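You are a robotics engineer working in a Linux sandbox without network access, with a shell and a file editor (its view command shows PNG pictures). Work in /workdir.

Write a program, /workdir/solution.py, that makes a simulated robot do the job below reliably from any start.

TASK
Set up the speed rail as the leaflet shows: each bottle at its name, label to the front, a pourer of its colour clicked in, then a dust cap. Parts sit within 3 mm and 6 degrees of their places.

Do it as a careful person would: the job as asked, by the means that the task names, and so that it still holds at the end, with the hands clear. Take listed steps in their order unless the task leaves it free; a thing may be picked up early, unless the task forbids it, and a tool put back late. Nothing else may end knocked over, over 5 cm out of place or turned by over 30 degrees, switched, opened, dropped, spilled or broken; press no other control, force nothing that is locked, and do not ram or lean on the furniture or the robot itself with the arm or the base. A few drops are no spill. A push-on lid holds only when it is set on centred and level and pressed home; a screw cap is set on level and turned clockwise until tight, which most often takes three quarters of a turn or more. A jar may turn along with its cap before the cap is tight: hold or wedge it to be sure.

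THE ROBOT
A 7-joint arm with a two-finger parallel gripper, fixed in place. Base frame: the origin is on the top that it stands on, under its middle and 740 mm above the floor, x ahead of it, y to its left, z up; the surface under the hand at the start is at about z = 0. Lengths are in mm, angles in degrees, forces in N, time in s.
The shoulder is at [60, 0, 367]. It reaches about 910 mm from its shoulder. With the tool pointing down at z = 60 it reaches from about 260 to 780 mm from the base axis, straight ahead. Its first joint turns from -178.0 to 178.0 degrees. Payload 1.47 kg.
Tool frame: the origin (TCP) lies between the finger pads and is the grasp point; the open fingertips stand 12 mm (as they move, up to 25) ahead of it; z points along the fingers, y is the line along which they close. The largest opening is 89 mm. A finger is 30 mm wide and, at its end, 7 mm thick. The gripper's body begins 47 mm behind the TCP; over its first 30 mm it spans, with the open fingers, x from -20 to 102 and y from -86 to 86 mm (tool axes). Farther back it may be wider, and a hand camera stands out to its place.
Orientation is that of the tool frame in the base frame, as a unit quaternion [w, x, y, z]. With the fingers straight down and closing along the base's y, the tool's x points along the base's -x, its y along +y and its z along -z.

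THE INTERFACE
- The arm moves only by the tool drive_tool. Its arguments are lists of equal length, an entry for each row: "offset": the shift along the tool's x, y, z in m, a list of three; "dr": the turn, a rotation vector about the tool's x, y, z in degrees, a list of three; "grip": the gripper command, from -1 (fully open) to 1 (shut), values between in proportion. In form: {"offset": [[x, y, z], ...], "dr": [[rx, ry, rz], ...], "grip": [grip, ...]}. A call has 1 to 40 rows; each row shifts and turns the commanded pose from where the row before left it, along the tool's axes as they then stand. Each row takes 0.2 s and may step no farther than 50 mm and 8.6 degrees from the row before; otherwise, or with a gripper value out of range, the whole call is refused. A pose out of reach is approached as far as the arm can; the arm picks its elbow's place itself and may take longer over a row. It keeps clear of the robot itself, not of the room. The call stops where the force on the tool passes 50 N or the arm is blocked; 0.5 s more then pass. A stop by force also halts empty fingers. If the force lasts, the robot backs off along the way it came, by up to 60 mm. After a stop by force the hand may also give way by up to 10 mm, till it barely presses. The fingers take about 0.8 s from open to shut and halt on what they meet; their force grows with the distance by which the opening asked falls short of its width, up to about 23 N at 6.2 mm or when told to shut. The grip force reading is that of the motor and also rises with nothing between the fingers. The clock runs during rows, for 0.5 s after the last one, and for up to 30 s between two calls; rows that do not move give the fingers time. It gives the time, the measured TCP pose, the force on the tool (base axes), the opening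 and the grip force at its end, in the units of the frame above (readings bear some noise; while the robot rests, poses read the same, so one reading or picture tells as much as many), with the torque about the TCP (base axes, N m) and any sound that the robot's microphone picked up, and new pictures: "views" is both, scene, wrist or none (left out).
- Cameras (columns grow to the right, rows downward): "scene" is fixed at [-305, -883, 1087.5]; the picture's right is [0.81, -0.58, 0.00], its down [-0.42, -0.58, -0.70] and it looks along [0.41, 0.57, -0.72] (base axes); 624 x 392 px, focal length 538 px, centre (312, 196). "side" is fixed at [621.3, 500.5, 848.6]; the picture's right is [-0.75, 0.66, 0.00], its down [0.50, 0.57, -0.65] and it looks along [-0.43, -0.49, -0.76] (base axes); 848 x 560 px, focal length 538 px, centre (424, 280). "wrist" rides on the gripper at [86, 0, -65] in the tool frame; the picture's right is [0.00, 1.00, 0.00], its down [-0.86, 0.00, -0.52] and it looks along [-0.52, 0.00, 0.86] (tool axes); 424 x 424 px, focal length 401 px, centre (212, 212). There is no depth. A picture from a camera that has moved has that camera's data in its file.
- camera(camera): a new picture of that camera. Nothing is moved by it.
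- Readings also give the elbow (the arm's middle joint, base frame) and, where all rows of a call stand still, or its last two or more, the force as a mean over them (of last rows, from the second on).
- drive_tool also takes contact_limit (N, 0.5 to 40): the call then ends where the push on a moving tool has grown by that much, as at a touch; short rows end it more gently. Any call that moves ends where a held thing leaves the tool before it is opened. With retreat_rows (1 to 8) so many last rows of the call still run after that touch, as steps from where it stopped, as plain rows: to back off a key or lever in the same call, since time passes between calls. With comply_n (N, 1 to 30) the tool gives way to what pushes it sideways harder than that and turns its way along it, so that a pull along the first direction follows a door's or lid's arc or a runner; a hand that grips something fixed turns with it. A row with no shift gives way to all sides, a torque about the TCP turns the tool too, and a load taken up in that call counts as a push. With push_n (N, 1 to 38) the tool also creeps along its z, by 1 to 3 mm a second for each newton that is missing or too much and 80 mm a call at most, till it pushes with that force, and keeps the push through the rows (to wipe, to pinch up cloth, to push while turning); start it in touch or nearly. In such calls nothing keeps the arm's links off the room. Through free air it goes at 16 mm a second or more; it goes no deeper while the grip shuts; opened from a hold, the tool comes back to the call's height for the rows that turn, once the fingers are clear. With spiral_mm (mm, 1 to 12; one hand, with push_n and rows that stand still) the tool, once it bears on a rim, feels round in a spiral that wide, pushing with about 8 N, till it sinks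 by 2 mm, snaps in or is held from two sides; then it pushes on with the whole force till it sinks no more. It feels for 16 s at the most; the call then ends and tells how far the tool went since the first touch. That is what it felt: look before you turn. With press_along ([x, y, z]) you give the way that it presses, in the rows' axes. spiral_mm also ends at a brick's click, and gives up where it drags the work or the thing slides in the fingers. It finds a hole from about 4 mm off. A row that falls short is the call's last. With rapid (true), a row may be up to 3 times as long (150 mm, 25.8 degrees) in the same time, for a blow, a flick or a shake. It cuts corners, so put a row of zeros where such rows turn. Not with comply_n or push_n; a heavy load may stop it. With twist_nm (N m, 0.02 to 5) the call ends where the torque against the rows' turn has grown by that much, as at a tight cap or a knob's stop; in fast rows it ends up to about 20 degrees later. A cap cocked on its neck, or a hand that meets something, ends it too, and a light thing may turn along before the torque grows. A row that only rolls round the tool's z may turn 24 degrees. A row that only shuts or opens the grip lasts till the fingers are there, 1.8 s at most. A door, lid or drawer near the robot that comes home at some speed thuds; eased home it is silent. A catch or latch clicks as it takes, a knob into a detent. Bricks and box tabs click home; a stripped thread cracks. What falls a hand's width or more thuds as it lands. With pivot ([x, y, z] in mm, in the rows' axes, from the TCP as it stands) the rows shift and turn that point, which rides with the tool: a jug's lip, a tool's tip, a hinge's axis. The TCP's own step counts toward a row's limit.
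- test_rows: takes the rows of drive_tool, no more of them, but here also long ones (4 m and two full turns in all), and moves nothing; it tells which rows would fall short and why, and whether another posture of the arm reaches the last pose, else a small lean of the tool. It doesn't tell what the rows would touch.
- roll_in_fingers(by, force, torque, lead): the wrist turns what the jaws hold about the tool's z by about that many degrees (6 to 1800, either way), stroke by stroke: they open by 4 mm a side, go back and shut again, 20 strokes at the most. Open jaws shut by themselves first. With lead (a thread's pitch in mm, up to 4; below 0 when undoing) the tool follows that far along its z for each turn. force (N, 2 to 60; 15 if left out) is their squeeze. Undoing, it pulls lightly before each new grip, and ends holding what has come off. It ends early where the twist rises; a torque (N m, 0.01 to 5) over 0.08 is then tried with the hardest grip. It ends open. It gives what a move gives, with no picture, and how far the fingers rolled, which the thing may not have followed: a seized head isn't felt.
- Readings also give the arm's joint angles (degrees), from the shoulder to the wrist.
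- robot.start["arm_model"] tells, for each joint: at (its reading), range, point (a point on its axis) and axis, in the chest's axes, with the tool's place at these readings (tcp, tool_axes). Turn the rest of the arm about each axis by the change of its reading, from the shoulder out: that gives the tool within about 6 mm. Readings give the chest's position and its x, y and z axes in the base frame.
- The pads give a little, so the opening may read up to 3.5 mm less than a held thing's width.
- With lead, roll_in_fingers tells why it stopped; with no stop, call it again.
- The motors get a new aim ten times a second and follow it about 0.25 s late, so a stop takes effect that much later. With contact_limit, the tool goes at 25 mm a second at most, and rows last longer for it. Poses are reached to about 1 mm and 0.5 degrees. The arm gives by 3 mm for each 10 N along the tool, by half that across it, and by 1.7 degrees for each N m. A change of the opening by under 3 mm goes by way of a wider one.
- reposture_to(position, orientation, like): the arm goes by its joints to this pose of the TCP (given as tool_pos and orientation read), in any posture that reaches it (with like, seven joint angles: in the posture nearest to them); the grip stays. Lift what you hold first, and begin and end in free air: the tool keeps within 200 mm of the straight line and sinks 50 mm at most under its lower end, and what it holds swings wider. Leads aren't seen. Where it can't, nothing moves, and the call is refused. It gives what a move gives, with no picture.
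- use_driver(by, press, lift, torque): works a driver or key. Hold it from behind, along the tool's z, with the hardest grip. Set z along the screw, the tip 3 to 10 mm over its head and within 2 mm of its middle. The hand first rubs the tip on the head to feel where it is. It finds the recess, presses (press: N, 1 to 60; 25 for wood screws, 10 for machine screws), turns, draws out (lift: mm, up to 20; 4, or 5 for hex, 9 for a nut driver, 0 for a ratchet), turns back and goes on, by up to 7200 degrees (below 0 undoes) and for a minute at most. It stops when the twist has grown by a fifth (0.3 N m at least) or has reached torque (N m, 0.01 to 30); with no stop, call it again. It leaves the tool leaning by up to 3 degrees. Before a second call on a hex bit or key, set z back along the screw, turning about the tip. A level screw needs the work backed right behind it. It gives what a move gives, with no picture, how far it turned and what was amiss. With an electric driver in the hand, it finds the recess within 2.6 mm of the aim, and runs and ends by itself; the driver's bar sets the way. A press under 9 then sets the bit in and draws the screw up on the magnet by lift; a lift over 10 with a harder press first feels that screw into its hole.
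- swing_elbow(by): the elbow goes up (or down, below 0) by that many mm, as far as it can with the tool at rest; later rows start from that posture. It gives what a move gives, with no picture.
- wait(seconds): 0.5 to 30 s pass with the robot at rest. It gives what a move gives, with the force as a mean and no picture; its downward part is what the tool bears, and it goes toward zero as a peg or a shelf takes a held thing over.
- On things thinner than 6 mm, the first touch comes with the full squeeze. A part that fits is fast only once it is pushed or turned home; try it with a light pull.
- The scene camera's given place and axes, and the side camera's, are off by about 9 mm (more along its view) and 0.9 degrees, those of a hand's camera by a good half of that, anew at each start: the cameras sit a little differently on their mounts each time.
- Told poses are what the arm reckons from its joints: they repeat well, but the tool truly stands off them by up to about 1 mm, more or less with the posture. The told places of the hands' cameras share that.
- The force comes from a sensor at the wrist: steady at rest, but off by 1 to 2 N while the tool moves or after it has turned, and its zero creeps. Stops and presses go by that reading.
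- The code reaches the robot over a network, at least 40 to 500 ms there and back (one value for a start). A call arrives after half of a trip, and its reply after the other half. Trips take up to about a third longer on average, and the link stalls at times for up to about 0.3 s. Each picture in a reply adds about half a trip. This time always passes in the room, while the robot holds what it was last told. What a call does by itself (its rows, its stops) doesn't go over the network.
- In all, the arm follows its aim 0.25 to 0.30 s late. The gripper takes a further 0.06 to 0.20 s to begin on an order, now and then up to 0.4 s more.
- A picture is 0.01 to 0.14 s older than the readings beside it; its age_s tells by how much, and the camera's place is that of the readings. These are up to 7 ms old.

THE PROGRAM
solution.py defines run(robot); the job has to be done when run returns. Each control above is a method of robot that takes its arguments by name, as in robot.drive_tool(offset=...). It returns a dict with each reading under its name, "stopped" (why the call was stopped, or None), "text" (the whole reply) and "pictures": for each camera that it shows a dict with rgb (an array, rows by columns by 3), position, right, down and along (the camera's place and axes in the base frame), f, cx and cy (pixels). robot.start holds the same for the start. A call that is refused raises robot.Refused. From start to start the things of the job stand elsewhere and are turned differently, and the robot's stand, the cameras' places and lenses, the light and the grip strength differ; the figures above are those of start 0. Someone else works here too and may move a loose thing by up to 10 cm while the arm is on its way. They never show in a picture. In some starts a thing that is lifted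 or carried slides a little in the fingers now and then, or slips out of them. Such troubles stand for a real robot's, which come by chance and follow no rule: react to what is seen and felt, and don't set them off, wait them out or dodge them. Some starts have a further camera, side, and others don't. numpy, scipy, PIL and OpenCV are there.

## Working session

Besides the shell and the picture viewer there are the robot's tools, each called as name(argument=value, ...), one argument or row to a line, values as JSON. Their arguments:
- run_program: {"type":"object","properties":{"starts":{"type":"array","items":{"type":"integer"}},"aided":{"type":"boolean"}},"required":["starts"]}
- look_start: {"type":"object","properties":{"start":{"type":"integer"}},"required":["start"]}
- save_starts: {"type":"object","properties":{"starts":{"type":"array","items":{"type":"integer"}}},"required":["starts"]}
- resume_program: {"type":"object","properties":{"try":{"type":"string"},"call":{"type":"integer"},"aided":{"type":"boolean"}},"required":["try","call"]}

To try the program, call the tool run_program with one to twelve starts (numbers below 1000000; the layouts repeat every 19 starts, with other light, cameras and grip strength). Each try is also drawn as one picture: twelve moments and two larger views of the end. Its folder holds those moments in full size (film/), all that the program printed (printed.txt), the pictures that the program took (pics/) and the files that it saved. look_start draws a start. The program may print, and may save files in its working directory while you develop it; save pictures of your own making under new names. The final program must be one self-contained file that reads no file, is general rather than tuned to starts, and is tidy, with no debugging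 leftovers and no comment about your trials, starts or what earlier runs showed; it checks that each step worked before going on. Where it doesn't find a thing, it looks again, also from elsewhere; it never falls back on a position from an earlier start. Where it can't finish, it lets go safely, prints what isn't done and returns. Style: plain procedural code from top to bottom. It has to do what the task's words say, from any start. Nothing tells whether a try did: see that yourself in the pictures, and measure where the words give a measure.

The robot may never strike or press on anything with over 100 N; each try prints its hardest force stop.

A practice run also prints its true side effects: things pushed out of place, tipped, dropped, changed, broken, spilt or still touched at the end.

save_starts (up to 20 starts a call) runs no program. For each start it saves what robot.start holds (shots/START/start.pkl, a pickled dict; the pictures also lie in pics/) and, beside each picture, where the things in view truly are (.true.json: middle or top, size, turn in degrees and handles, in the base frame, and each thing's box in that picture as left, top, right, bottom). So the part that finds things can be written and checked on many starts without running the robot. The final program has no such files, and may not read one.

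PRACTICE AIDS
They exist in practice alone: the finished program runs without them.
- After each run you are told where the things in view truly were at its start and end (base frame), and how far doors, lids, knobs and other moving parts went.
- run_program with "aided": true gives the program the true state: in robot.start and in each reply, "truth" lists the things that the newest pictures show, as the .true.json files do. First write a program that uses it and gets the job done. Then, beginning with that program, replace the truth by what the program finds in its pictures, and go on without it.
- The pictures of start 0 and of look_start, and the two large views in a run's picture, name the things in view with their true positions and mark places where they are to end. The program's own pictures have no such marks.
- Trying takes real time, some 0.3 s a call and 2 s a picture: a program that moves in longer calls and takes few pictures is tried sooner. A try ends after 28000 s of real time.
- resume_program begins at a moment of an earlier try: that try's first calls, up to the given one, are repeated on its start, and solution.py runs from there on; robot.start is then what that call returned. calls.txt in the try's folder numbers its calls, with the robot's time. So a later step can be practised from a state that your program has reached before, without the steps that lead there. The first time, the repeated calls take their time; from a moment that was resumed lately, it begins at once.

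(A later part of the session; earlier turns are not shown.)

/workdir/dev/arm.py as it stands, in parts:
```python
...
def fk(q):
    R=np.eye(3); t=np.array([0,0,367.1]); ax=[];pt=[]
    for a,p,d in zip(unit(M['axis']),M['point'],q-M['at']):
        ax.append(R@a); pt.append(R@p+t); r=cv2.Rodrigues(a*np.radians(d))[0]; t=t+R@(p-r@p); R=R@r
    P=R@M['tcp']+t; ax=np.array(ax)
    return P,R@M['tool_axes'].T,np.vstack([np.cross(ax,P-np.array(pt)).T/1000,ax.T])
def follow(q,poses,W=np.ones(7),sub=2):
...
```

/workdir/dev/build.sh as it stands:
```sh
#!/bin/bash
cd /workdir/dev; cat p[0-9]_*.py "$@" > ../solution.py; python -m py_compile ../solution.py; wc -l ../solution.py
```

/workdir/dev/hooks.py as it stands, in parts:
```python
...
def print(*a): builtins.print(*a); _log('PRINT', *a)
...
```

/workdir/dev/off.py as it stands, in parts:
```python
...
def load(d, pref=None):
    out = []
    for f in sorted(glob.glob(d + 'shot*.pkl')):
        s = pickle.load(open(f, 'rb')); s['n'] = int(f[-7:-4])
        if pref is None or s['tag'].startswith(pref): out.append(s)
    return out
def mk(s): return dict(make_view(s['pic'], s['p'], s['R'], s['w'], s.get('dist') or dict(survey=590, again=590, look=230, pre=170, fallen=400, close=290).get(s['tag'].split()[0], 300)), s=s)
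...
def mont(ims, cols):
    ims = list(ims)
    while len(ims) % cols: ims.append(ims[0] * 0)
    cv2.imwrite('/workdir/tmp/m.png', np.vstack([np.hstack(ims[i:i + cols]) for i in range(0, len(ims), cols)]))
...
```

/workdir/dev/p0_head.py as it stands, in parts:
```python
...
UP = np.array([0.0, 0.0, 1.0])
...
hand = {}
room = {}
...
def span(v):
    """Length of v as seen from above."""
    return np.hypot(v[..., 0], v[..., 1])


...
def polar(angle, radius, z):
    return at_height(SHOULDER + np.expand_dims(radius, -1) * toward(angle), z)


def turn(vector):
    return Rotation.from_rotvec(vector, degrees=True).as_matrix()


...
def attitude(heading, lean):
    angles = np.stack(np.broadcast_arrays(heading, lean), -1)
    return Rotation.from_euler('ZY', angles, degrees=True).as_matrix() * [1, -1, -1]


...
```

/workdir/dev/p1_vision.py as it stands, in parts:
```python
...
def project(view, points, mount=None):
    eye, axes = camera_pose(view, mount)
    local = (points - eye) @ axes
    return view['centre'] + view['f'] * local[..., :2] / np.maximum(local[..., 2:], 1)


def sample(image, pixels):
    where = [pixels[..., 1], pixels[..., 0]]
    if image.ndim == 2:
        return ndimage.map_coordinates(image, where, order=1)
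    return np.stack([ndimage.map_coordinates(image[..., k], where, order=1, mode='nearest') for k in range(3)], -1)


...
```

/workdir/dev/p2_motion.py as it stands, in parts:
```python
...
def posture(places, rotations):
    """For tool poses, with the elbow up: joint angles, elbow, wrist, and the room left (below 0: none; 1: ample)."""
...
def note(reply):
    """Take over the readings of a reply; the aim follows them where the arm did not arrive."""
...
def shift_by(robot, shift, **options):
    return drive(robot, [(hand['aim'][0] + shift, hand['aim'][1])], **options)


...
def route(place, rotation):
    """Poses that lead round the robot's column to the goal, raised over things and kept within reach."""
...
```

```bash
cd /workdir; sed -n 1,60p runs/014_start44/calls.txt | cut -c1-220; grep -h CROSS runs/01[234]*/log.txt | cut -c1-200 | head -20
```

```text
1 1.2 s drive_tool
2 4.7 s reposture_to
3 4.8 s camera
4 7.3 s drive_tool
5 7.4 s camera
6 9.1 s reposture_to
7 9.2 s camera
8 10.6 s reposture_to
9 10.7 s camera
10 12.2 s reposture_to
11 12.3 s camera
12 14.5 s reposture_to
13 14.6 s camera
14 15.9 s reposture_to
15 16.0 s camera
16 17.6 s reposture_to
17 17.7 s camera
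18 42.4 s reposture_to
19 43.6 s drive_tool
20 43.7 s camera
21 46.2 s drive_tool
22 46.3 s camera
23 48.1 s drive_tool
24 48.2 s camera
25 50.0 s drive_tool
26 50.0 s camera
27 52.6 s drive_tool
28 52.7 s camera
29 76.7 s drive_tool
30 78.4 s reposture_to
31 79.7 s drive_tool
32 79.7 s camera
33 83.5 s drive_tool
34 83.6 s camera
35 85.6 s drive_tool
36 88.6 s drive_tool
37 88.7 s camera
38 91.5 s drive_tool
39 92.7 s drive_tool
40 94.2 s drive_tool
41 95.6 s drive_tool
42 97.0 s drive_tool
43 98.4 s drive_tool
44 99.6 s drive_tool
45 102.0 s reposture_to
46 102.1 s camera
47 104.3 s reposture_to
48 104.4 s camera
49 105.7 s reposture_to
50 105.8 s camera
51 107.2 s reposture_to
52 107.3 s camera
53 108.7 s reposture_to
54 108.8 s camera
55 110.9 s reposture_to
56 111.0 s camera
57 112.8 s drive_tool
58 112.9 s camera
59 114.5 s reposture_to
60 114.6 s camera
    5 c4   CROSS False [[-95.3, -41.5, -1.8, 131.0, -1.8, 62.4, 1.6], [186.5, -347.7, 520.0], h-70/l-28, [-95.3, -41.5, -1.8, 131.0, -1.8, 62.4, 1.6]]
  132 c62   CROSS False [[-110.0, -36.6, -0.1, 142.8, 0.1, 31.8, -0.1], [121.2, -435.7, 480.0], h-82/l-42, [-110.0, -36.6, -0.1, 142.8, 0.1, 31.8, -0.1]]
   14 c14   CROSS False [[-40.7, -41.4, -0.9, 130.8, -0.8, 62.6, 0.8], [186.5, -347.7, 520.0], h-70/l-28, [-40.7, -41.4, -0.9, 130.8, -0.8, 62.6, 0.8]]
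   93 c50   CROSS False [[19.2, -61.0, -46.2, 167.7, -34.2, 86.3, 24.8], [169.5, -152.5, 245.3], h-105/l10, [23.5, -63.2, -30.7, 148.2, -19.1, 107.8, 25.9]]
  482 c300   CROSS False [[-95.2, -41.4, -1.8, 130.8, -2.0, 62.6, 1.5], [186.5, -347.7, 520.0], h-70/l-28, [-95.2, -41.4, -1.8, 130.8, -2.0, 62.6, 1.5]]
  550 c348   CROSS False [[-110.1, -36.5, 0.0, 142.6, 0.7, 31.9, -0.9], [121.2, -435.7, 480.0], h-82/l-42, [-110.1, -36.5, 0.0, 142.6, 0.7, 31.9, -0.9]]
   14 c14   CROSS False [[-40.9, -41.4, -0.7, 130.9, -0.7, 62.6, 0.4], [186.5, -347.7, 520.0], h-70/l-28, [-40.9, -41.4, -0.7, 130.9, -0.7, 62.6, 0.4]]
   17 c16   CROSS False [[-55.6, -42.3, -9.3, 130.9, -9.9, 63.3, 8.2], [8.5, -366.4, 520.0], h-98/l-28, [-55.6, -42.3, -9.3, 130.9, -9.9, 63.3, 8.2]]
  144 c77   CROSS False [[33.9, -63.5, -53.7, 164.2, -40.9, 89.3, 26.0], [197.5, -153.0, 245.3], h-101/l10, [37.6, -64.2, -35.9, 145.7, -24.2, 108.9, 26.2]]
  564 c327   CROSS False [[-95.5, -41.5, -1.6, 131.0, -1.9, 62.4, 1.6], [186.5, -347.7, 520.0], h-70/l-28, [-95.5, -41.5, -1.6, 131.0, -1.9, 62.4, 1.6]]
    5 c4   CROSS False [[-95.4, -41.4, -1.8, 130.9, -1.9, 62.6, 1.5], [186.5, -347.7, 520.0], h-70/l-28, [-95.4, -41.4, -1.8, 130.9, -1.9, 62.6, 1.5]]
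   18 c18   CROSS False [[97.7, -41.6, 0.3, 131.1, 0.1, 62.4, 0.0], [-120.9, -95.5, 259.5], h-110/l-0, [97.7, -41.6, 0.3, 131.1, 0.1, 62.4, 0.0]]
   75 c31   CROSS False [[153.9, -40.7, 13.7, 157.9, 8.7, 64.0, -39.5], [-291.6, 200.0, 213.2], h-180/l27, [152.3, -44.1, 12.5, 146.9, 7.7, 78.0, -40.2]]
   81 c34   CROSS False [[37.0, -35.8, 111.2, 115.4, 18.7, 75.9, -43.3], [-9.7, 298.0, 237.1], h50/l12, [45.8, -26.2, 97.9, 102.6, 8.9, 95.3, -41.3]]
   86 c35   CROSS False [[-29.8, -62.4, 51.2, 55.5, 58.0, 148.7, -63.0], [127.7, 384.1, 440.0], h80/l15, [-29.8, -62.4, 51.2, 55.5, 58.0, 148.7, -63.0]]
   87 c36   CROSS False [[-29.8, -62.4, 51.2, 55.4, 58.0, 148.8, -63.0], [138.1, 443.2, 520.0], h80/l15, [-29.8, -62.4, 51.2, 55.4, 58.0, 148.8, -63.0]]
   88 c37   CROSS False [[-29.8, -62.4, 51.2, 55.4, 58.0, 148.8, -63.0], [117.3, 325.0, 560.0], h80/l15, [-29.8, -62.4, 51.2, 55.4, 58.0, 148.8, -63.0]]
   91 c39   CROSS False [[-31.3, -63.6, 49.0, 55.3, 59.9, 150.0, -63.9], [127.7, 384.1, 440.0], h80/l15, [-31.3, -63.6, 49.0, 55.3, 59.9, 150.0, -63.9]]
   92 c40   CROSS False [[-32.9, -64.2, 47.2, 54.5, 61.8, 151.3, -64.3], [138.1, 443.2, 520.0], h80/l15, [-32.9, -64.2, 47.2, 54.5, 61.8, 151.3, -64.3]]
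   93 c41   CROSS False [[-33.0, -64.3, 47.3, 54.7, 61.6, 151.2, -64.6], [117.3, 325.0, 560.0], h80/l15, [-33.0, -64.3, 47.3, 54.7, 61.6, 151.2, -64.6]]
```

```bash
cd /workdir; grep -n "c9[5-9] \|c10[0-9] \|c11[0-2] " runs/014_start44/log.txt | cut -c1-230; grep -l "CROSS False.*186.5" runs/01[234]*/log.txt; cat dev/e4.py
```

```text
29:  200 c98   refine hover [v33] orange bottle [228.7, 102.7, 50.9] t0 b55 s0.83/0.82 moved [0.6, -0.1, -4.7]
30:  207 c101   ! [228.9, 102.8, 182.6] off 17.0 [-63, -112, 71, 161, 73, 134, -18] [0.1, 0.1, -4.2] w 25.7   
31:  219 c102   ! [228.8, 102.9, 179.7] off 2.9 [-63, -115, 71, 161, 74, 137, -18] [0.1, 0.0, -4.3] w 25.7   REACH
32:  221 c103   ! [228.8, 102.9, 179.7] off 14.6 [-63, -115, 71, 161, 74, 137, -18] [0.1, -0.1, -4.0] w 25.7   
33:  221 c103 lower_to [, -5, 6] -> False
34:  224 c106   refine hover [v34] orange bottle [230.5, 103.7, 55.0] t1 b-177 s0.86/0.91 moved [0.4, -0.4, -0.9]
35:  230 c109   ! [229.8, 102.6, 184.1] off 17.9 [-62, -108, 71, 161, 72, 131, -17] [0.2, 0.0, -4.3] w 25.7   
36:  232 c110   ! [233.1, 102.6, 178.4] off 6.6 [-53, -84, 71, 163, 67, 107, -9] [-0.1, 0.2, -4.5] w 25.7 stopped in row 3: the arm was blocked (forearm on the robot's body); t  
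37:  234 c111   ! [235.1, 106.6, 172.1] off 7.6 [-53, -83, 73, 162, 68, 106, -8] [-0.4, -0.4, -1.2] w 25.7 stopped in row 5: the force on the tool changed by as much as was aske  
38:  234 c111 lower_to [, -5, 6] -> True
runs/012_start19/log.txt
runs/012_start21/log.txt
runs/012_start22/log.txt
runs/012_start24/log.txt
runs/012_start30/log.txt
runs/012_start31/log.txt
runs/012_start32/log.txt
runs/012_start35/log.txt
runs/013_start0/log.txt
runs/013_start19/log.txt
runs/013_start21/log.txt
runs/013_start24/log.txt
runs/013_start32/log.txt
runs/013_start35/log.txt
runs/013_start43/log.txt
runs/013_start48/log.txt
runs/014_start19/log.txt
runs/014_start41/log.txt
runs/014_start42/log.txt
runs/014_start44/log.txt
runs/014_start45/log.txt
runs/014_start47/log.txt

def run(robot):
    hand.clear(); hand.update(grip=-1.0, load=None, heard='')
    room.update(mount=np.zeros(6), rail=None, leaflet=None, loose=[], seated={}, blocked=[], stale=False)
    note(robot.start)
    def nat(): return posture(hand['pose'][0][None], hand['pose'][1][None])[0][0].round().astype(int)
    for a, ha, b, hb in (([97, -179, 250.], -34, [229, 103, 250.], -29), ([224, -505, 250.], -96, [245, 81, 250.], 2), ([316, 340, 250.], 66, [259, -279, 250.], 2)):
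        travel(robot, np.array(a), attitude(ha, 18))
        P = route(np.array(b), attitude(hb, 18)); n = len(P)
        for k in range(3):
            drive(robot, P[k * n // 3:(k + 1) * n // 3]); q = hand['joints']; p = hand['pose'][0]; t = robot.wait(seconds=0.5)['clock']
            try:
                r = note(robot.swing_elbow(by=200))
                print(q.round().astype(int), hand['joints'].round().astype(int), nat(), (hand['pose'][0] - p).round(1), round(r['clock'] - t, 1), r['stopped'], r['text'][:60] if k == 0 else '')
            except robot.Refused as e: print(q.round(), 'refused', e)
```

```bash
cd /workdir; cat > dev/e5.py <<'E'

def _hop(robot, place, rotation, joints):
    t = _T[0]
    try:
        reply = robot.reposture_to(position=place.tolist(), like=joints.tolist(), orientation=np.roll(Rotation.from_matrix(rotation).as_quat(), 1).tolist())
    except robot.Refused as e:
        print('refused', e); return False
    hand['aim'] = place, rotation
    note(reply); _T[0] = reply['clock']
    print(hand['joints'].round().astype(int), (hand['pose'][0] - place).round(1), round(reply['clock'] - t, 1), reply['stopped'], reply['grip_width'])
    return True
_T = [0]
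def run(robot):
    hand.clear(); hand.update(grip=1.0, load=None, heard='')
    room.update(mount=np.zeros(6), rail=None, leaflet=None, loose=[], seated={}, blocked=[], stale=False)
    note(robot.start)
    def nat(p=None, r=None): return posture((hand['pose'][0] if p is None else p)[None], (hand['pose'][1] if r is None else r)[None])[0][0]
    shift_by(robot, 60 * UP, step=15); print(hand['joints'], nat().round())
    for _ in range(7):
        tw = nat() - hand['joints']
        if abs(tw).max() < 8 or not _hop(robot, *hand['aim'], hand['joints'] + tw * min(1, 25 / abs(tw).max())): break
    shift_by(robot, 110 * UP, step=15)
    for ang in (10, -15, -40, -65):
        p, r = polar(ang, 220., 345.), attitude(-30, 18); _hop(robot, p, r, nat(p, r))
    for ang in (-98, -70, -71, -69, -60, -70):
        p, r = polar(ang, 370., 520.), attitude(ang, -28); _hop(robot, p, r, nat(p, r))
E
dev/build.sh e5.py
```

```text
1296 ../solution.py
```

resume_program(
  try="014_start44",
  call=103,
)

```text
start 44: the program ran to its end; ended at 219 s after 13 calls; force stops 0; side effects: sr orange is still touched; picture: runs/016_start44/film.png
truly, at the start (base frame, mm): speed rail middle [254.0, -2.0, 21.0], turned -77.0 degrees; cola syrup bottle middle [287.0, 280.0, 78.0], turned -76.0 degrees; dust cap middle [203.0, -441.0, 33.0], turned -79.0 degrees; orange syrup bottle middle [97.0, -180.0, 78.0], turned -82.0 degrees; dust cap middle [168.0, 390.0, 33.0], turned -85.0 degrees; berry syrup bottle middle [438.0, 293.0, 78.0], turned -90.0 degrees; dust cap middle [228.0, 395.0, 33.0], turned -85.0 degrees; lime syrup bottle middle [271.0, -280.0, 78.0], turned -63.0 degrees; dust cap middle [261.0, -429.0, 33.0], turned -79.0 degrees; tonic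 syrup bottle middle [375.0, -279.0, 78.0], turned -117.0 degrees; dust cap middle [320.0, -417.0, 33.0], turned -79.0 degrees; lemon syrup bottle middle [117.0, 275.0, 78.0], turned -103.0 degrees; dust cap middle [288.0, 400.0, 33.0], turned -85.0 degrees; brown pourer middle [192.0, -389.0, 37.0], turned -169.0 degrees; orange pourer middle [283.0, 453.0, 37.0], turned -175.0 degrees; red pourer middle [163.0, 443.0, 37.0], turned -175.0 degrees
truly, at the end (base frame, mm): speed rail middle [254.0, -2.0, 21.0], turned -77.0 degrees; cola syrup bottle middle [287.0, 280.0, 78.0], turned -76.0 degrees; dust cap middle [203.0, -441.0, 33.0], turned -79.0 degrees; orange syrup bottle middle [145.0, 7.0, 24.0], turned 24.0 degrees; dust cap middle [168.0, 390.0, 33.0], turned -85.0 degrees; berry syrup bottle middle [246.0, 33.0, 84.0], turned -78.0 degrees; dust cap middle [228.0, 395.0, 33.0], turned -85.0 degrees; lime syrup bottle middle [271.0, -280.0, 78.0], turned -63.0 degrees; dust cap middle [261.0, -429.0, 33.0], turned -79.0 degrees; tonic syrup bottle middle [375.0, -279.0, 78.0], turned -117.0 degrees; dust cap middle [320.0, -417.0, 33.0], turned -79.0 degrees; lemon syrup bottle middle [117.0, 275.0, 78.0], turned -103.0 degrees; dust cap middle [288.0, 400.0, 33.0], turned -85.0 degrees; brown pourer middle [192.0, -389.0, 37.0], turned -169.0 degrees; orange pourer middle [283.0, 453.0, 37.0], turned -175.0 degrees; red pourer middle [163.0, 443.0, 37.0], turned -175.0 degrees
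[-53.5 -84.4  71.4 163.3  67.3 107.   -8.8] [ 18. -30.  -0. 170.  15.  54.  37.]
refused it found no way there; nothing moved
refused it found no way there; nothing moved
refused it found no way there; nothing moved
[-79 -50  49 155  28  83 -37] [ 17.7  47.4 -89.1] 212.9 the held thing left the tool; the commanded pose is now the measured one 0.0
[-55 -38  -1 145  -8  89 -25] [-0.2 -0.6  0.3] 1.8 None 0.0
[-95 -41  -2 131  -2  63   2] [ 0.4 -0.2 -0.1] 1.7 None 0.0
refused it found no way there; nothing moved
refused it found no way there; nothing moved
refused it found no way there; nothing moved
[-58 -42  -1 131  -1  62   1] [ 0.3 -0.2  0. ] 2.0 None 0.0
refused it found no way there; nothing moved
```

```bash
cd /workdir; dev/build.sh; cd dev; cat > t21.py <<'E'
from arm import *
T=pickle.load(open('/workdir/tmp/T.pkl','rb'))
def nat(p,r): return posture(p[None],r[None])[0][0]
for leg,thr in ((4,15),(5,20),(6,15)):
  E=[]
  for d,a,b in T[::2]:
    room.update(b['room']); q=a['q']
    hand.update(aim=(a['p'],a['R']),pose=(a['p'],a['R']),joints=q,load=b['load'],width=b['w'])
    P=route(b['p']+25*UP,b['R']); legs=[P[:-1][k:k+leg] for k in range(0,len(P)-1,leg)]+[P[-1:]]
    cur=(a['p'],a['R']); hops=0; worst=0; dev=0; rot=0
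    for L in legs:
        n=nat(*cur); tw=np.abs(n-q)[:3].max(); worst=max(worst,tw)
        if tw>thr:
            hops+=1; m=fk((q+n)/2); dev=max(dev,np.linalg.norm(m[0]-(fk(q)[0]+fk(n)[0])/2)); rot=max(rot,np.degrees(Rotation.from_matrix(m[1].T@cur[1]).magnitude())); q=n
        q=follow(q,L,sub=1)[-1]; cur=L[-1]
    cur=(b['p']-50*UP,b['R']); q=follow(q,[cur],sub=1)[-1]
    E.append([len(legs),hops,worst,dev,rot,np.abs(nat(*cur)-q)[:3].max()])
  print(leg,thr,'legs hops worst dev rot end'); print(np.percentile(E,[50,90,100],axis=0).round(1))
E
time python t21.py
```

```text
1270 ../solution.py
4 15 legs hops worst dev rot end
[[ 6.   1.  16.6  0.6  0.1  7.1]
 [10.   2.  21.3  1.7  0.2 15.1]
 [13.   5.  30.1  4.7  0.6 18.3]]
5 20 legs hops worst dev rot end
[[ 5.   1.  20.4  0.3  0.   8. ]
 [ 8.   2.  25.1  2.2  0.3 19.3]
 [11.   3.  34.2  6.   0.9 23.8]]
6 15 legs hops worst dev rot end
[[ 4.   1.  17.6  0.8  0.1  6.8]
 [ 7.   2.  23.6  2.1  0.3 14.9]
 [ 9.   4.  30.1  4.4  0.7 18.3]]
real	0m12.208s
user	0m12.132s
sys	0m0.108s
```

```bash
cd /workdir; grep -n -B32 -A6 "cap does not go in" runs/014_start42/log.txt | cut -c1-210 | head -70
```

```text
280- 1326 c665 is_seated [, black cap [311.6, -130.2, 174.0] t0 b0 s0.36/0.99, 5] -> True
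281- 1326 c665 > fit_part [, cap, 0]
282- 1337 c672 locate [, cap, 0] -> [black cap [406.6, -44.8, 10.8] t92 b151 s0.54/0.94, [v171, v172]]
283- 1337 c672 plan_transfer [black cap [406.6, -44.8, 10.8] t92 b151 s0.54/0.94, 0, None] -> None
284- 1337 c672 plan_rearranging [black cap [406.6, -44.8, 10.8] t92 b151 s0.54/0.94] -> [[[387.7, -34.6, 31.0], h-29/l12], 18.5, 0.0, False]
285- 1343 c675   refine pick_up [v173] black cap [406.7, -44.4, 10.8] t92 b151 s0.66/0.99 moved [0.1, 0.4, 0.0]
286- 1350 c678 > set_down [, False]
287- 1360 c680   ! [479.4, -304.9, 30.9] off 7.6 [-25, 42, -7, 111, -12, 31, -60] [0.1, -0.1, 0.2] w 18.9 stopped in row 16: the force on the tool changed by as much as was ask  
288- 1364 c682 let_go [] -> black cap [495.4, -291.6, 10.9] t92 b-140 s0.61/0.95
289- 1371 c686   ! [497.0, -352.4, 166.5] off 2.8 [-19, 30, -21, 105, 15, 46, 22] [0.0, 0.0, 0.1] w 88.8   
290- 1371 c687 locate [, cap, 0] -> [black cap [496.6, -292.5, 10.1] t92 b-141 s0.69/0.97, [v174, v175]]
291- 1371 c687 plan_transfer [black cap [496.6, -292.5, 10.1] t92 b-141 s0.69/0.97, 0, None] -> [[[474.9, -309.8, 31.7], h39/l-36], 18.5, 6.2]
292- 1378 c690   refine pick_up [v176] black cap [496.6, -294.0, 10.1] t92 b-141 s0.76/0.95 moved [0.1, -1.6, 0.0]
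293- 1392 c694   ! [293.0, 229.1, 274.9] off 3.4 [-11, 25, 46, 111, 9, 100, 30] [-0.5, 0.2, -0.4] w 18.9   
294- 1394 c696   refine hover [v177] black cap [271.9, 227.7, 220.2] t4 b2 s0.00/1.00 moved [-2.0, -0.4, 0.1]
295- 1394 c696   refine hover [v177] brown pourer [274.7, 228.1, 142.0] t0 b0 s0.78/0.96 moved [0.6, 0.4, 0.0]
296- 1399 c699   ! [296.6, 231.1, 237.8] off 37.4 [-10, 26, 44, 114, 7, 92, 30] [0.0, -0.2, 1.0] w 18.9 stopped in row 4: the force on the tool changed by as much as was aske  
297- 1416 c700   ! [292.0, 233.8, 238.1] off 5.3 [-9, 25, 44, 115, 8, 92, 29] [0.7, -0.7, 6.4] w 18.9   
298- 1418 c701   ! [291.3, 233.4, 237.7] off 36.4 [-9, 24, 44, 115, 8, 91, 29] [0.2, 0.3, 0.3] w 18.9 stopped in row 2: the force on the tool changed by as much as was aske  
299- 1418 c701 lower_to [, -2, 3] -> False
300- 1420 c704   refine hover [v178] black cap [273.7, 227.7, 221.1] t0 b18 s0.00/0.93 moved [-0.4, -0.1, 0.3]
301- 1420 c704   refine hover [v178] brown pourer [274.5, 226.3, 142.0] t0 b0 s0.79/0.95 moved [-0.2, -1.8, 0.0]
302- 1424 c707   ! [296.2, 228.5, 238.0] off 37.6 [-9, 24, 43, 115, 8, 91, 28] [-0.5, -0.3, 1.1] w 18.9 stopped in row 4: the force on the tool changed by as much as was aske  
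303- 1442 c708   ! [291.1, 231.0, 238.3] off 5.7 [-8, 23, 42, 116, 8, 91, 28] [0.7, -0.7, 7.3] w 18.9   
304- 1443 c709   ! [290.9, 231.0, 237.9] off 36.7 [-8, 23, 42, 116, 8, 91, 28] [-0.2, 0.1, -0.2] w 18.9 stopped in row 2: the force on the tool changed by as much as was aske  
305- 1443 c709 lower_to [, -2, 3] -> False
306- 1445 c712   refine hover [v179] black cap [273.9, 226.1, 220.0] t0 b-52 s0.00/0.97 moved [-0.1, 0.1, 0.0]
307- 1445 c712   refine hover [v179] brown pourer [274.6, 226.4, 142.1] t0 b0 s0.80/0.93 moved [0.1, 0.1, 0.0]
308- 1449 c715   ! [296.8, 229.2, 238.1] off 37.1 [-8, 24, 42, 115, 8, 92, 28] [0.0, -0.1, 0.7] w 18.9 stopped in row 4: the force on the tool changed by as much as was aske  
309- 1467 c716   ! [292.1, 232.4, 238.5] off 5.7 [-7, 23, 41, 115, 9, 91, 28] [0.8, -0.7, 6.8] w 18.9   
310- 1468 c717   ! [291.8, 232.0, 238.0] off 36.8 [-7, 23, 41, 116, 9, 91, 28] [0.0, 0.0, -0.2] w 18.9 stopped in row 2: the force on the tool changed by as much as was aske  
311- 1468 c717 lower_to [, -2, 3] -> False
312: 1469 c718 PRINT cola cap: the cap does not go in
313- 1471 c719 > set_down [, True]
314- 1476 c720   ! [291.5, 232.3, 237.8] off 128.2 [-6, 23, 40, 116, 9, 91, 28] [0.3, -0.5, 1.6] w 18.9 stopped in row 16: the force on the tool changed by as much as was ask  
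315- 1477 c721   ! [291.4, 232.4, 237.7] off 0.2 [-6, 23, 40, 116, 9, 91, 28] [0.1, -0.2, 0.2] w 30.0  thud 
316- 1479 c722   ! [291.3, 232.1, 292.6] off 0.3 [-7, 17, 41, 113, 12, 99, 28] [0.1, -0.4, 0.3] w 30.0  thud 
317- 1479 c722 > survey [, 0]
318- 1495 c736   CROSS False [[-40.9, -41.5, -1.0, 130.9, -0.3, 62.6, 0.2], [186.5, -347.7, 520.0], h-70/l-28, [-40.9, -41.5, -1.0, 130.9, -0.3, 62.6, 0.2]]
```

```bash
cd /workdir; grep -n -B26 -A3 "cap does not go in" runs/014_start45/log.txt | cut -c1-210 | head -40
```

```text
252- 1146 c612   ! [281.8, -108.1, 218.4] off 4.2 [-40, -22, 20, 155, 0, 62, -26] [0.1, 0.2, 0.5] w 18.7 stopped in row 15: the force on the tool changed by as much as was ask  
253- 1146 c612 lower_to [, -2, 3] -> True
254- 1148 c614 let_go [] -> black cap [282.1, -107.7, 175.6] t0 b-13 s0.30/0.88
255- 1148 c615 is_seated [, black cap [281.9, -107.3, 174.0] t0 b0 s0.30/0.88, 4] -> True
256- 1148 c615 > fit_part [, cap, 0]
257- 1159 c622 locate [, cap, 0] -> [black cap [271.5, 312.4, 10.6] t92 b169 s0.74/0.99, [v159, v160]]
258- 1159 c622 plan_transfer [black cap [271.5, 312.4, 10.6] t92 b169 s0.74/0.99, 0, None] -> [[[248.1, 316.9, 32.1], h-11/l-27], 18.5, 4.2]
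259- 1164 c625   refine pick_up [v161] black cap [271.9, 312.6, 10.6] t92 b169 s0.78/0.92 moved [0.4, 0.2, 0.0]
260- 1176 c631   refine hover [v162] black cap [262.7, 179.9, 219.5] t1 b-171 s0.00/0.73 moved [0.4, 0.3, -0.4]
261- 1176 c631   refine hover [v162] brown pourer [258.7, 179.5, 142.1] t0 b0 s0.86/0.90 moved [-3.1, -0.5, 0.1]
262- 1180 c634   ! [281.3, 181.1, 232.1] off 37.1 [49, 29, -28, 112, 24, 109, 3] [0.5, -0.1, 1.1] w 18.7 stopped in row 4: the force on the tool changed by as much as was aske  
263- 1197 c635   ! [279.5, 176.9, 232.0] off 4.6 [47, 28, -27, 113, 23, 109, 3] [0.4, 1.1, 7.1] w 18.7   
264- 1198 c636   ! [278.9, 176.1, 231.7] off 36.9 [47, 28, -27, 113, 23, 109, 3] [0.0, -0.1, 0.1] w 18.7 stopped in row 2: the force on the tool changed by as much as was aske  
265- 1198 c636 lower_to [, -2, 3] -> False
266- 1200 c639   refine hover [v163] black cap [256.5, 179.3, 222.0] t1 b-176 s0.00/0.78 moved [-1.2, 0.0, 1.5]
267- 1200 c639   refine hover [v163] brown pourer [258.9, 179.4, 142.1] t0 b0 s0.87/0.88 moved [0.2, -0.1, 0.1]
268- 1204 c642   ! [283.5, 180.9, 230.5] off 37.7 [46, 30, -26, 111, 24, 110, 3] [0.2, 0.1, 1.2] w 18.7 stopped in row 4: the force on the tool changed by as much as was aske  
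269- 1221 c643   ! [280.9, 176.4, 230.6] off 5.2 [45, 29, -25, 112, 23, 110, 3] [0.3, 1.0, 6.1] w 18.7   
270- 1222 c644   ! [280.8, 176.3, 230.2] off 37.5 [45, 29, -25, 112, 23, 110, 3] [0.0, 0.0, -0.4] w 18.7 stopped in row 2: the force on the tool changed by as much as was aske  
271- 1222 c644 lower_to [, -2, 3] -> False
272- 1224 c647   refine hover [v164] black cap [258.7, 179.0, 221.1] t0 b-170 s0.00/0.82 moved [-0.0, 0.1, 0.4]
273- 1224 c647   refine hover [v164] brown pourer [258.6, 179.7, 142.2] t0 b0 s0.77/0.86 moved [-0.3, 0.3, 0.0]
274- 1228 c650   ! [282.1, 180.6, 229.9] off 38.3 [44, 30, -24, 111, 23, 110, 3] [-0.3, 0.1, 0.6] w 18.7 stopped in row 4: the force on the tool changed by as much as was aske  
275- 1246 c651   ! [278.2, 183.3, 230.0] off 4.7 [43, 29, -22, 112, 23, 110, 4] [0.9, -0.8, 6.5] w 18.7   
276- 1247 c652   ! [278.0, 182.9, 229.6] off 37.5 [43, 29, -22, 112, 23, 109, 4] [0.0, -0.2, -0.1] w 18.7 stopped in row 2: the force on the tool changed by as much as was aske  
277- 1247 c652 lower_to [, -2, 3] -> False
278: 1248 c653 PRINT cola cap: the cap does not go in
279- 1250 c654 > set_down [, True]
280- 1254 c655   ! [276.5, 183.0, 228.4] off 125.3 [42, 29, -21, 112, 23, 109, 5] [0.0, -0.1, -0.3] w 18.5 stopped in row 17: the force on the tool changed by as much as was ask  
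281- 1255 c656   ! [276.6, 183.1, 228.5] off 0.2 [42, 29, -21, 112, 23, 109, 5] [0.1, -0.1, -0.3] w 30.4  thud 
```

```bash
cd /workdir; for f in runs/01[1234]*/log.txt; do grep -B3 -A1 "left the tool" $f | grep -v "^--" | grep "left the tool\|plan_\|PRINT" | sed "s|^|${f:5:11} |" | cut -c1-170; done
```

```text
011_start0/   431 c230 plan_rearranging [yellow bottle [116.7, 467.8, 26.0] t91 b-10 s0.87/0.83] -> [[[187.6, 455.2, 32.7], h170/l-38], 51.5, True]
011_start0/   443 c236   ! [188.0, 454.7, 92.6] off 0.4 [3, 61, 59, 117, -22, 45, -97] [0.0, 0.1, 0.0] w 0.0 stopped in row 5: the held thing left the tool; the commanded
011_start0/   443 c236 PRINT lemon bottle: the bottle slipped out of the fingers
011_start0/   899 c490 plan_transfer [black cap [291.1, -549.7, 12.3] t0 b0 s0.93/0.96, 3, None] -> [[[291.1, -549.7, 55.3], h-60/l18], 18.5, 2.2]
011_start0/   912 c497   ! [327.8, -367.3, 178.1] off 267.8 [-38, 22, -14, 113, 0, 62, -17] [1.0, -0.1, 1.1] w 0.0 stopped in row 11: the held thing left the tool; the co
011_start0/   912 c497 PRINT lime cap: the cap slipped out of the fingers
012_start30   624 c394 plan_transfer [black cap [37.1, -520.3, 13.5] t0 b0 s0.93/0.94, 5, None] -> [[[37.1, -520.3, 56.5], h-90/l18], 18.5, 318.0]
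012_start30   636 c401   ! [111.1, -393.5, 197.3] off 164.1 [-87, 10, 7, 125, -6, 61, -10] [0.8, -0.1, 0.9] w 0.0 stopped in row 10: the held thing left the tool; the com
012_start30   636 c401 PRINT lemon cap: the cap slipped out of the fingers
013_start19   578 c288 plan_transfer [brown pourer [223.3, -506.4, 4.9] t0 b0 s0.75/0.83, 0, None] -> [[[223.3, -506.4, 45.9], h-96/l18], 27.5, 2.3]
013_start19   594 c295   ! [394.1, -140.3, 169.8] off 276.8 [-34, 7, 8, 134, 5, 54, 15] [-1.6, -0.6, 0.9] w 0.0 stopped in row 22: the held thing left the tool; the comma
013_start19   594 c295 PRINT cola pourer: the pourer slipped out of the fingers
013_start19   857 c436 plan_transfer [yellow pourer [315.7, 340.2, 3.0] t0 b0 s0.66/0.90, 5, None] -> [[[315.7, 340.2, 44.0], h66/l18], 27.5, 2.3]
013_start19   872 c443   ! [447.2, 39.1, 205.4] off 371.9 [32, 7, -22, 128, -6, 60, -24] [0.4, -1.5, 0.9] w 0.0 stopped in row 17: the held thing left the tool; the comma
013_start19   872 c443 PRINT lemon pourer: the pourer slipped out of the fingers
```

```bash
cd /workdir/dev; cat > t22.py <<'E'
from off import *
for d in sorted(glob.glob('/workdir/runs/0[01][0123489]_*/')):
    try: sh=load(d)
    except Exception as e: continue
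    R=[(t['centre'],t.get('turn',t.get('yaw'))) for s in sh for t in (s.get('truth') or []) if 'rail' in t['name']]
    if not R: continue
    c=np.array([r[0] for r in R]); last={}; mv=[]
    for s in sh:
        for t in s['truth'] or []:
            cc=np.array(t['centre']); n=t['name']
            if n in last and 'cap' not in n and span(cc-last[n][0])>8 and abs(cc[2]-last[n][0][2])<3 and cc[2]>30: mv.append((n,last[n],cc,s['n']))
            last[n]=cc,s['n']
    print(d[14:],np.ptp(c,axis=0),mv)
print(set(t['name'] for s in sh for t in s['truth'] or [])); print(sh[0]['truth'][0])
E
python t22.py | cut -c1-250
```

```text
008_start0/ [0. 0. 0.] []
008_start11/ [0. 0. 0.] []
008_start2/ [0. 0. 0.] []
008_start8/ [0. 0. 0.] []
009_start12/ [0. 0. 0.] []
009_start13/ [0. 0. 0.] []
009_start14/ [0. 0. 0.] []
009_start16/ [0. 0. 0.] []
009_start17/ [0. 0. 0.] []
009_start4/ [0. 0. 0.] []
009_start6/ [0. 0. 0.] []
010_start0/ [0. 0. 0.] [('lime syrup bottle', (array([ 288., -379.,   78.]), 37), array([  39., -360.,   78.]), 38)]
010_start3/ [0. 0. 0.] []
010_start7/ [0. 0. 0.] []
010_start9/ [0. 0. 0.] []
011_start0/ [0. 0. 0.] []
011_start1/ [0. 0. 0.] []
012_start19/ [0. 0. 0.] []
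012_start21/ [0. 0. 0.] []
012_start22/ [0. 0. 0.] []
012_start24/ [0. 0. 0.] []
012_start30/ [0. 0. 0.] []
012_start31/ [0. 0. 0.] []
012_start32/ [0. 0. 0.] []
012_start35/ [0. 0. 0.] []
013_start0/ [0. 0. 0.] []
013_start19/ [0. 0. 0.] []
013_start21/ [0. 0. 0.] []
013_start24/ [0. 0. 0.] []
013_start32/ [0. 0. 0.] []
013_start35/ [0. 0. 0.] []
013_start43/ [0. 0. 0.] []
013_start48/ [0. 0. 0.] []
014_start19/ [0. 0. 0.] []
014_start41/ [0. 0. 0.] []
014_start42/ [0. 0. 0.] []
014_start44/ [0. 0. 0.] []
014_start45/ [0. 0. 0.] []
014_start47/ [0. 0. 0.] []
{'speed rail', 'lemon syrup bottle', 'orange syrup bottle', 'red pourer', 'lime syrup bottle', 'tonic syrup bottle', 'berry syrup bottle', 'cola syrup bottle', 'dust cap', 'brown pourer', 'orange pourer'}
{'name': 'speed rail', 'centre': [266.0, -3.0, 21.0], 'size': [444.0, 84.0, 42.0], 'yaw': -93.0, 'tilt': 0, 'foot_top_z': [0.0, 42.0]}
```

```bash
cd /workdir/dev; ls ../shots ../shots/3 ../shots/3/pics ../runs/013_start43 | head -50 | tr '\n' ' '; cat > t23.py <<'E'
from off import *
import json
for d in sorted(glob.glob('/workdir/runs/0[01][123489]_*/')):
    try: sh=load(d)
    except Exception as e: continue
    if not sh: continue
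    n=int(d[:-1].split('start')[1])%19; S=[]
    for f in glob.glob('/workdir/shots/%d/**/*.true.json'%n,recursive=True):
        j=json.load(open(f)); S+=j if isinstance(j,list) else j['things']
    out={}
    for s in sh[:14]:
        for t in s['truth'] or []:
            c=[span(np.array(u['centre'])-t['centre']) for u in S if u['name']==t['name']]
            if c and min(c)>3: out[t['name']]=round(min(c))
    print(d[14:],len(S),out)
E
python t23.py | cut -c1-250
```

```text
../runs/013_start43: calls.txt film film.png log.txt pics printed.txt shot001.pkl shot002.pkl shot003.pkl shot004.pkl shot005.pkl shot006.pkl shot007.pkl shot008.pkl shot009.pkl shot010.pkl shot011.pkl shot012.pkl shot013.pkl shot014.pkl shot015.pkl shot016.pkl shot017.pkl shot018.pkl shot019.pkl shot020.pkl shot021.pkl shot022.pkl shot023.pkl shot024.pkl shot025.pkl shot026.pkl shot027.pkl shot028.pkl shot029.pkl shot030.pkl shot031.pkl shot032.pkl shot033.pkl shot034.pkl shot035.pkl shot036.pkl shot037.pkl shot038.pkl shot039.pkl shot040.pkl shot041.pkl shot042.pkl shot043.pkl 008_start0/ 48 {}
008_start11/ 48 {}
008_start2/ 48 {}
008_start8/ 48 {}
009_start12/ 48 {}
009_start13/ 48 {}
009_start14/ 48 {}
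009_start16/ 48 {}
009_start17/ 48 {}
009_start4/ 48 {}
009_start6/ 48 {}
011_start0/ 48 {}
011_start1/ 48 {}
012_start19/ 48 {}
012_start21/ 48 {}
012_start22/ 48 {}
012_start24/ 48 {}
012_start30/ 48 {}
012_start31/ 48 {}
012_start32/ 48 {}
012_start35/ 48 {}
013_start0/ 48 {}
013_start19/ 48 {}
013_start21/ 48 {}
013_start24/ 48 {}
013_start32/ 48 {}
013_start35/ 48 {}
013_start43/ 48 {}
013_start48/ 48 {}
014_start19/ 48 {}
014_start41/ 48 {}
014_start42/ 48 {}
014_start44/ 48 {}
014_start45/ 48 {}
014_start47/ 48 {}
```

```bash
cd /workdir; cat dev/off.py; python - <<'E'
import json,glob
for f in glob.glob('/workdir/shots/3/**/*.true.json',recursive=True):
    j=json.load(open(f)); j=j if isinstance(j,list) else j['things']; print(f,[t['name'] for t in j if 'tray' in t['name']])
E
grep -n "locate" runs/013_start43/log.txt | sed -n '7,9p;17,18p' | cut -c1-150
```

```text
import numpy as np, pickle, glob, cv2, sys, time, os
exec(''.join(open(f).read() for f in sorted(glob.glob('/workdir/dev/p[0-9]_*.py'))))
RUNS = sorted(glob.glob('/workdir/runs/00[89]_*/')); DROPS = sorted(glob.glob('/workdir/runs/010_*/'))
np.set_printoptions(suppress=True, linewidth=200, precision=2)
def load(d, pref=None):
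    out = []
    for f in sorted(glob.glob(d + 'shot*.pkl')):
        s = pickle.load(open(f, 'rb')); s['n'] = int(f[-7:-4])
        if pref is None or s['tag'].startswith(pref): out.append(s)
    return out
def mk(s): return dict(make_view(s['pic'], s['p'], s['R'], s['w'], s.get('dist') or dict(survey=590, again=590, look=230, pre=170, fallen=400, close=290).get(s['tag'].split()[0], 300)), s=s)
def tr(s, name): return [x for x in s['truth'] if name in x['name']]
def setup(d): room.update(pickle.load(open('/workdir/tmp/R.pkl', 'rb'))[d])
def crop(v, parts, c, half=60, out=300):
    uv = project(v, c); sc = out / (2 * half)
    im = (255 * np.clip(v['rgb'] / room['white'] * 0.8, 0, 1) ** 0.7).astype(np.uint8)[..., ::-1]
    im = cv2.warpAffine(im, np.array([[sc, 0, out / 2 - sc * uv[0]], [0, sc, out / 2 - sc * uv[1]]]), (out, out), flags=cv2.INTER_CUBIC)
    for p, col in zip(parts, [(255, 0, 255), (0, 255, 0), (255, 255, 0)]):
        for q in project(v, outline(p, camera_pose(v)[0])[0]): cv2.circle(im, tuple(np.round(((q - uv) * sc + out / 2) * 16).astype(int)), 16, col, -1, cv2.LINE_AA, 4)
    return np.ascontiguousarray(im[::-1, ::-1])
def mont(ims, cols):
    ims = list(ims)
    while len(ims) % cols: ims.append(ims[0] * 0)
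    cv2.imwrite('/workdir/tmp/m.png', np.vstack([np.hstack(ims[i:i + cols]) for i in range(0, len(ims), cols)]))
def name(kind, col): return 'cap' if kind == 'cap' else col + ' pourer' if kind == 'pourer' else SYRUPS[COLOURS.index(col)] + ' syrup'
H = dict(bottle=156, pourer=66, cap=41)
def tpart(t, kind, col): return dict(kind=kind, colour=col, foot=np.array(t['centre']) - UP * H[kind] / 2, axis=UP)
/workdir/shots/3/pics/000_wrist.true.json []
/workdir/shots/3/pics/000_side.true.json []
/workdir/shots/3/pics/000_scene.true.json []
81:  381 c190 locate [, pourer, 4] -> [blue pourer [280.1, -305.9, 3.5] t0 b0 s0.79/0.95, [v48, v49]]
92:  421 c213 locate [, pourer, 3] -> [green pourer [340.1, -302.1, 4.3] t0 b0 s0.81/0.92, [v53, v54]]
105:  463 c237 locate [, pourer, 5] -> [yellow pourer [373.7, 528.1, 4.1] t0 b0 s0.70/0.94, [v58, v59]]
194:  779 c417 locate [, cap, 1] -> [black cap [422.5, 464.7, 12.4] t0 b0 s0.78/0.92, [v98, v99]]
204:  816 c439 locate [, cap, 0] -> [black cap [343.1, -355.1, 12.0] t0 b0 s0.93/0.95, [v103, v104]]
```

```bash
cd /workdir/dev; cat > t24.py <<'E'
from off import *
ims=[]
for d in ['013_start43','013_start21','013_start35']:
    sh=load('/workdir/runs/%s/'%d); room.update(sh[15]['room']); V=[mk(s) for s in sh[:8]]
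    P=np.array([p['foot'] for p in room['loose'] if p['kind']!='bottle'])
    for sg in (1,-1):
        Q=P[P[:,1]*sg>0]; (cx,cy),(w,h),a=cv2.minAreaRect(Q[:,:2].astype(np.float32)); print(len(Q),w,h)
        if w<h: a+=90
        g=np.stack(np.meshgrid(np.arange(-150,150,.75),np.arange(-100,100,.75),[12.]),-1)[:,:,0]@turn(UP*a).T+[cx,cy,0]
        v=min(V,key=lambda v:np.linalg.norm(project(v,np.array([cx,cy,12]))-v['centre']))
        im=np.ascontiguousarray(np.clip(sample(v['rgb'],project(v,g))/room['white']*200,0,255).astype(np.uint8)[...,::-1])
        for x in range(-140,150,20): cv2.line(im,(int((x+150)/.75),0),(int((x+150)/.75),6+8*(x%100==0)),(0,0,255))
        for y in range(-80,100,20): cv2.line(im,(0,int((y+100)/.75)),(6+8*(y==0),int((y+100)/.75)),(0,0,255))
        ims.append(im)
mont(ims,2)
E
python t24.py
```

```text
6 67.92850494384766 134.23597717285156
6 120.29338836669922 53.170448303222656
6 120.62025451660156 53.37088394165039
6 72.81288146972656 118.90440368652344
6 124.90823364257812 52.778480529785156
6 53.06727981567383 120.50615692138672
```

View /workdir/tmp/m.png

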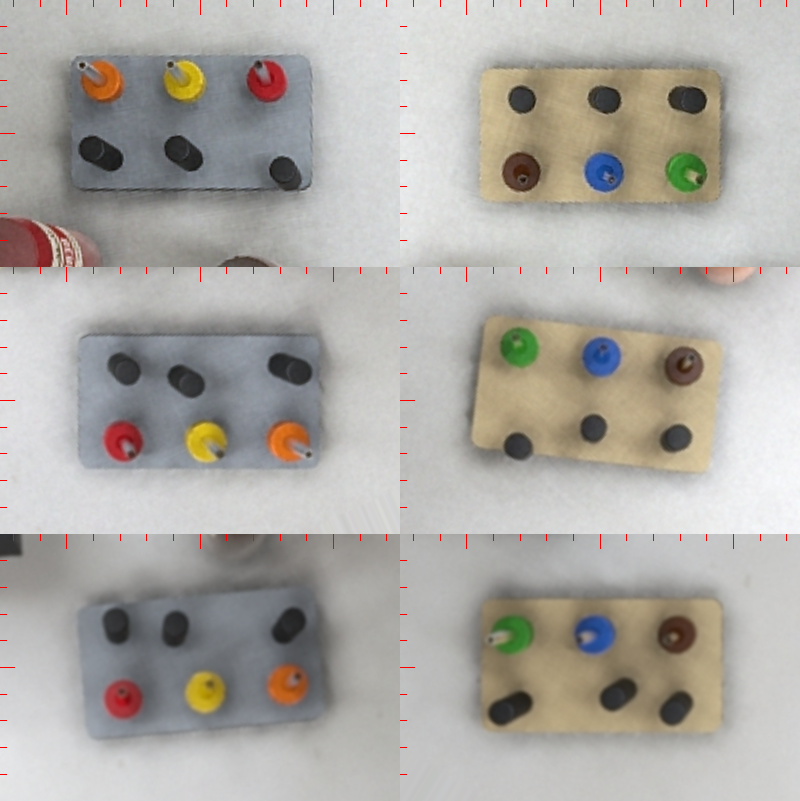

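```bash
cd /workdir; grep -n -B7 -A1 "did not close" runs/014_start42/log.txt | cut -c1-250 | head -60; echo; grep -n -B12 -A8 "did not get to" runs/014_start19/log.txt | cut -c1-220
```

```text
51-  312 c136 PRINT tonic bottle: the bottle slipped out of the fingers
52-  315 c138 > survey [, 0]
53-  321 c142   CROSS False [[-95.3, -41.6, -1.6, 131.1, -1.9, 62.3, 1.6], [186.5, -347.7, 520.0], h-70/l-28, [-95.3, -41.6, -1.6, 131.1, -1.9, 62.3, 1.6]]
54-  338 c156 parts [brown bottle [287.7, 329.1, 0.7] t0 b0 s0.87/0.85, orange bottle [113.5, -199.6, -0.9] t0 b0 s0.76/0.72, blue bottle [571.3, -190.9, 28.5] t92 b-177 s0.94/0.84, yellow bottle [78.2, 279.4, 0.3] t0 b0 s0.83/0.88, brown pourer [254
55-  365 c161 locate [, bottle, 4] -> [blue bottle [571.0, -191.5, 27.1] t92 b-177 s0.86/0.95, [v50, v51]]
56-  365 c161 plan_rearranging [blue bottle [571.0, -191.5, 27.1] t92 b-177 s0.86/0.95] -> [[[481.3, -197.2, 30.0], h27/l-38], 51, 12.0, False]
57-  373 c164   refine pick_up [v52] blue bottle [571.0, -191.9, 27.2] t92 b-177 s0.72/0.99 moved [-0.0, -0.4, 0.0]
58:  379 c166 PRINT tonic bottle: the fingers did not close on the bottle
59-  390 c173 locate [, bottle, 4] -> [blue bottle [575.1, -172.3, 27.6] t92 b-166 s0.86/0.94, [v53, v54]]
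60-  390 c173 plan_rearranging [blue bottle [575.1, -172.3, 27.6] t92 b-166 s0.86/0.94] -> [[[488.3, -195.5, 30.6], h38/l-38], 51, 12.0, False]
61-  402 c178   refine pick_up [v55] blue bottle [575.2, -172.4, 27.6] t92 b-166 s0.72/1.00 moved [0.1, -0.1, -0.0]
62:  408 c180 PRINT tonic bottle: the fingers did not close on the bottle
63-  420 c187 locate [, bottle, 4] -> [blue bottle [574.0, -149.8, 27.1] t92 b-152 s0.86/0.92, [v56, v57]]
64-  420 c187 plan_rearranging [blue bottle [574.0, -149.8, 27.1] t92 b-152 s0.86/0.92] -> [[[494.7, -192.1, 30.1], h52/l-38], 51, 12.0, False]
65-  428 c190   refine pick_up [v58] blue bottle [574.1, -149.5, 27.2] t92 b-152 s0.72/0.99 moved [0.2, 0.2, 0.0]
66:  434 c192 PRINT tonic bottle: the fingers did not close on the bottle
67-  444 c199 locate [, bottle, 4] -> [blue bottle [569.0, -131.2, 28.3] t92 b-140 s0.93/0.91, [v59, v60]]

71-  356 c180 parts [yellow bottle [20.5, 240.3, 23.5] t90 b90 s0.90/0.77, brown pourer [224.1, -505.6, 3.2] t0 b0 s0.87/0.84, orange pourer [374.3, 351.7, 3.5] t0 b0 s0.88/0.87, red pourer [256.6, 328.6, 2.0] t0 b0 s0.9
72-  380 c185 locate [, bottle, 5] -> [yellow bottle [19.7, 240.5, 25.0] t91 b89 s0.88/0.90, [v51, v52]]
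73-  380 c185 plan_rearranging [yellow bottle [19.7, 240.5, 25.0] t91 b89 s0.88/0.90] -> [[[20.5, 307.4, 29.9], h89/l22], 51, 0.0, False]
74-  387 c188   refine pick_up [v53] yellow bottle [20.4, 240.8, 24.9] t91 b89 s0.59/0.75 moved [0.6, 0.2, -0.0]
75-  395 c191 > set_down [, False]
76-  404 c193   ! [5.9, 443.3, 32.8] off 8.4 [106, 35, -3, 124, -38, 31, -41] [-0.3, 0.1, -4.0] w 49.6 stopped in row 16: the force on the tool changed by as much as was ask  
77-  408 c195 let_go [] -> yellow bottle [73.2, 443.3, 27.9] t91 b180 s0.84/0.84
78-  417 c200 locate [, bottle, 5] -> [yellow bottle [72.9, 445.0, 26.2] t92 b-179 s0.84/0.81, [v54, v55]]
79-  417 c200 plan_rearranging [yellow bottle [72.9, 445.0, 26.2] t92 b-179 s0.84/0.81] -> [[[0.8, 443.1, 30.5], h1/l-38], 51, 0.0, True]
80-  426 c202   ! [1.0, 418.1, 397.3] off 315.8 [2, 2, 115, 111, -35, 90, 123] [-2.3, -0.7, 0.5] w 66.8   REACH
81-  426 c202 > straighten_arm []
82-  439 c205   ! [8.2, 416.4, 439.7] off 358.3 [116, -4, 0, 108, -33, 91, 116] [-2.2, -1.2, -0.2] w 66.8   REACH
83:  439 c205 PRINT lemon bottle: the arm did not get to its goal
84-  442 c207   ! [8.2, 416.8, 450.0] off 44.7 [115, -4, 0, 107, -33, 93, 115] [-1.6, -1.0, 1.4] w 74.8 stopped in row 2: the arm was blocked (arm near the robot's body); the  
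85-  444 c209   ! [8.3, 416.3, 448.2] off 243.7 [115, -4, 0, 107, -33, 92, 115] [-1.5, -1.3, 0.6] w 88.7 stopped in row 1: the arm was blocked (arm near the robot's body); the  
86-  444 c209 > straighten_arm []
87-  445 c210   ! [8.3, 416.3, 448.0] off 124.0 [115, -4, 0, 107, -33, 92, 115] [-1.7, -0.8, 0.9] w 88.7 stopped in row 1: the arm was blocked (arm near the robot's body); the  
88-  455 c215 locate [, bottle, 5] -> [yellow bottle [73.3, 444.9, 26.3] t92 b-178 s0.84/0.81, [v56, v57]]
89-  455 c215 plan_rearranging [yellow bottle [73.3, 444.9, 26.3] t92 b-178 s0.84/0.81] -> [[[1.2, 443.0, 30.2], h2/l-38], 51, 0.0, True]
90-  468 c218   refine pick_up [v58] yellow bottle [73.3, 444.6, 26.3] t92 b-178 s0.46/0.89 moved [-0.0, -0.3, 0.0]
91-  476 c221 > set_down [, True]
```

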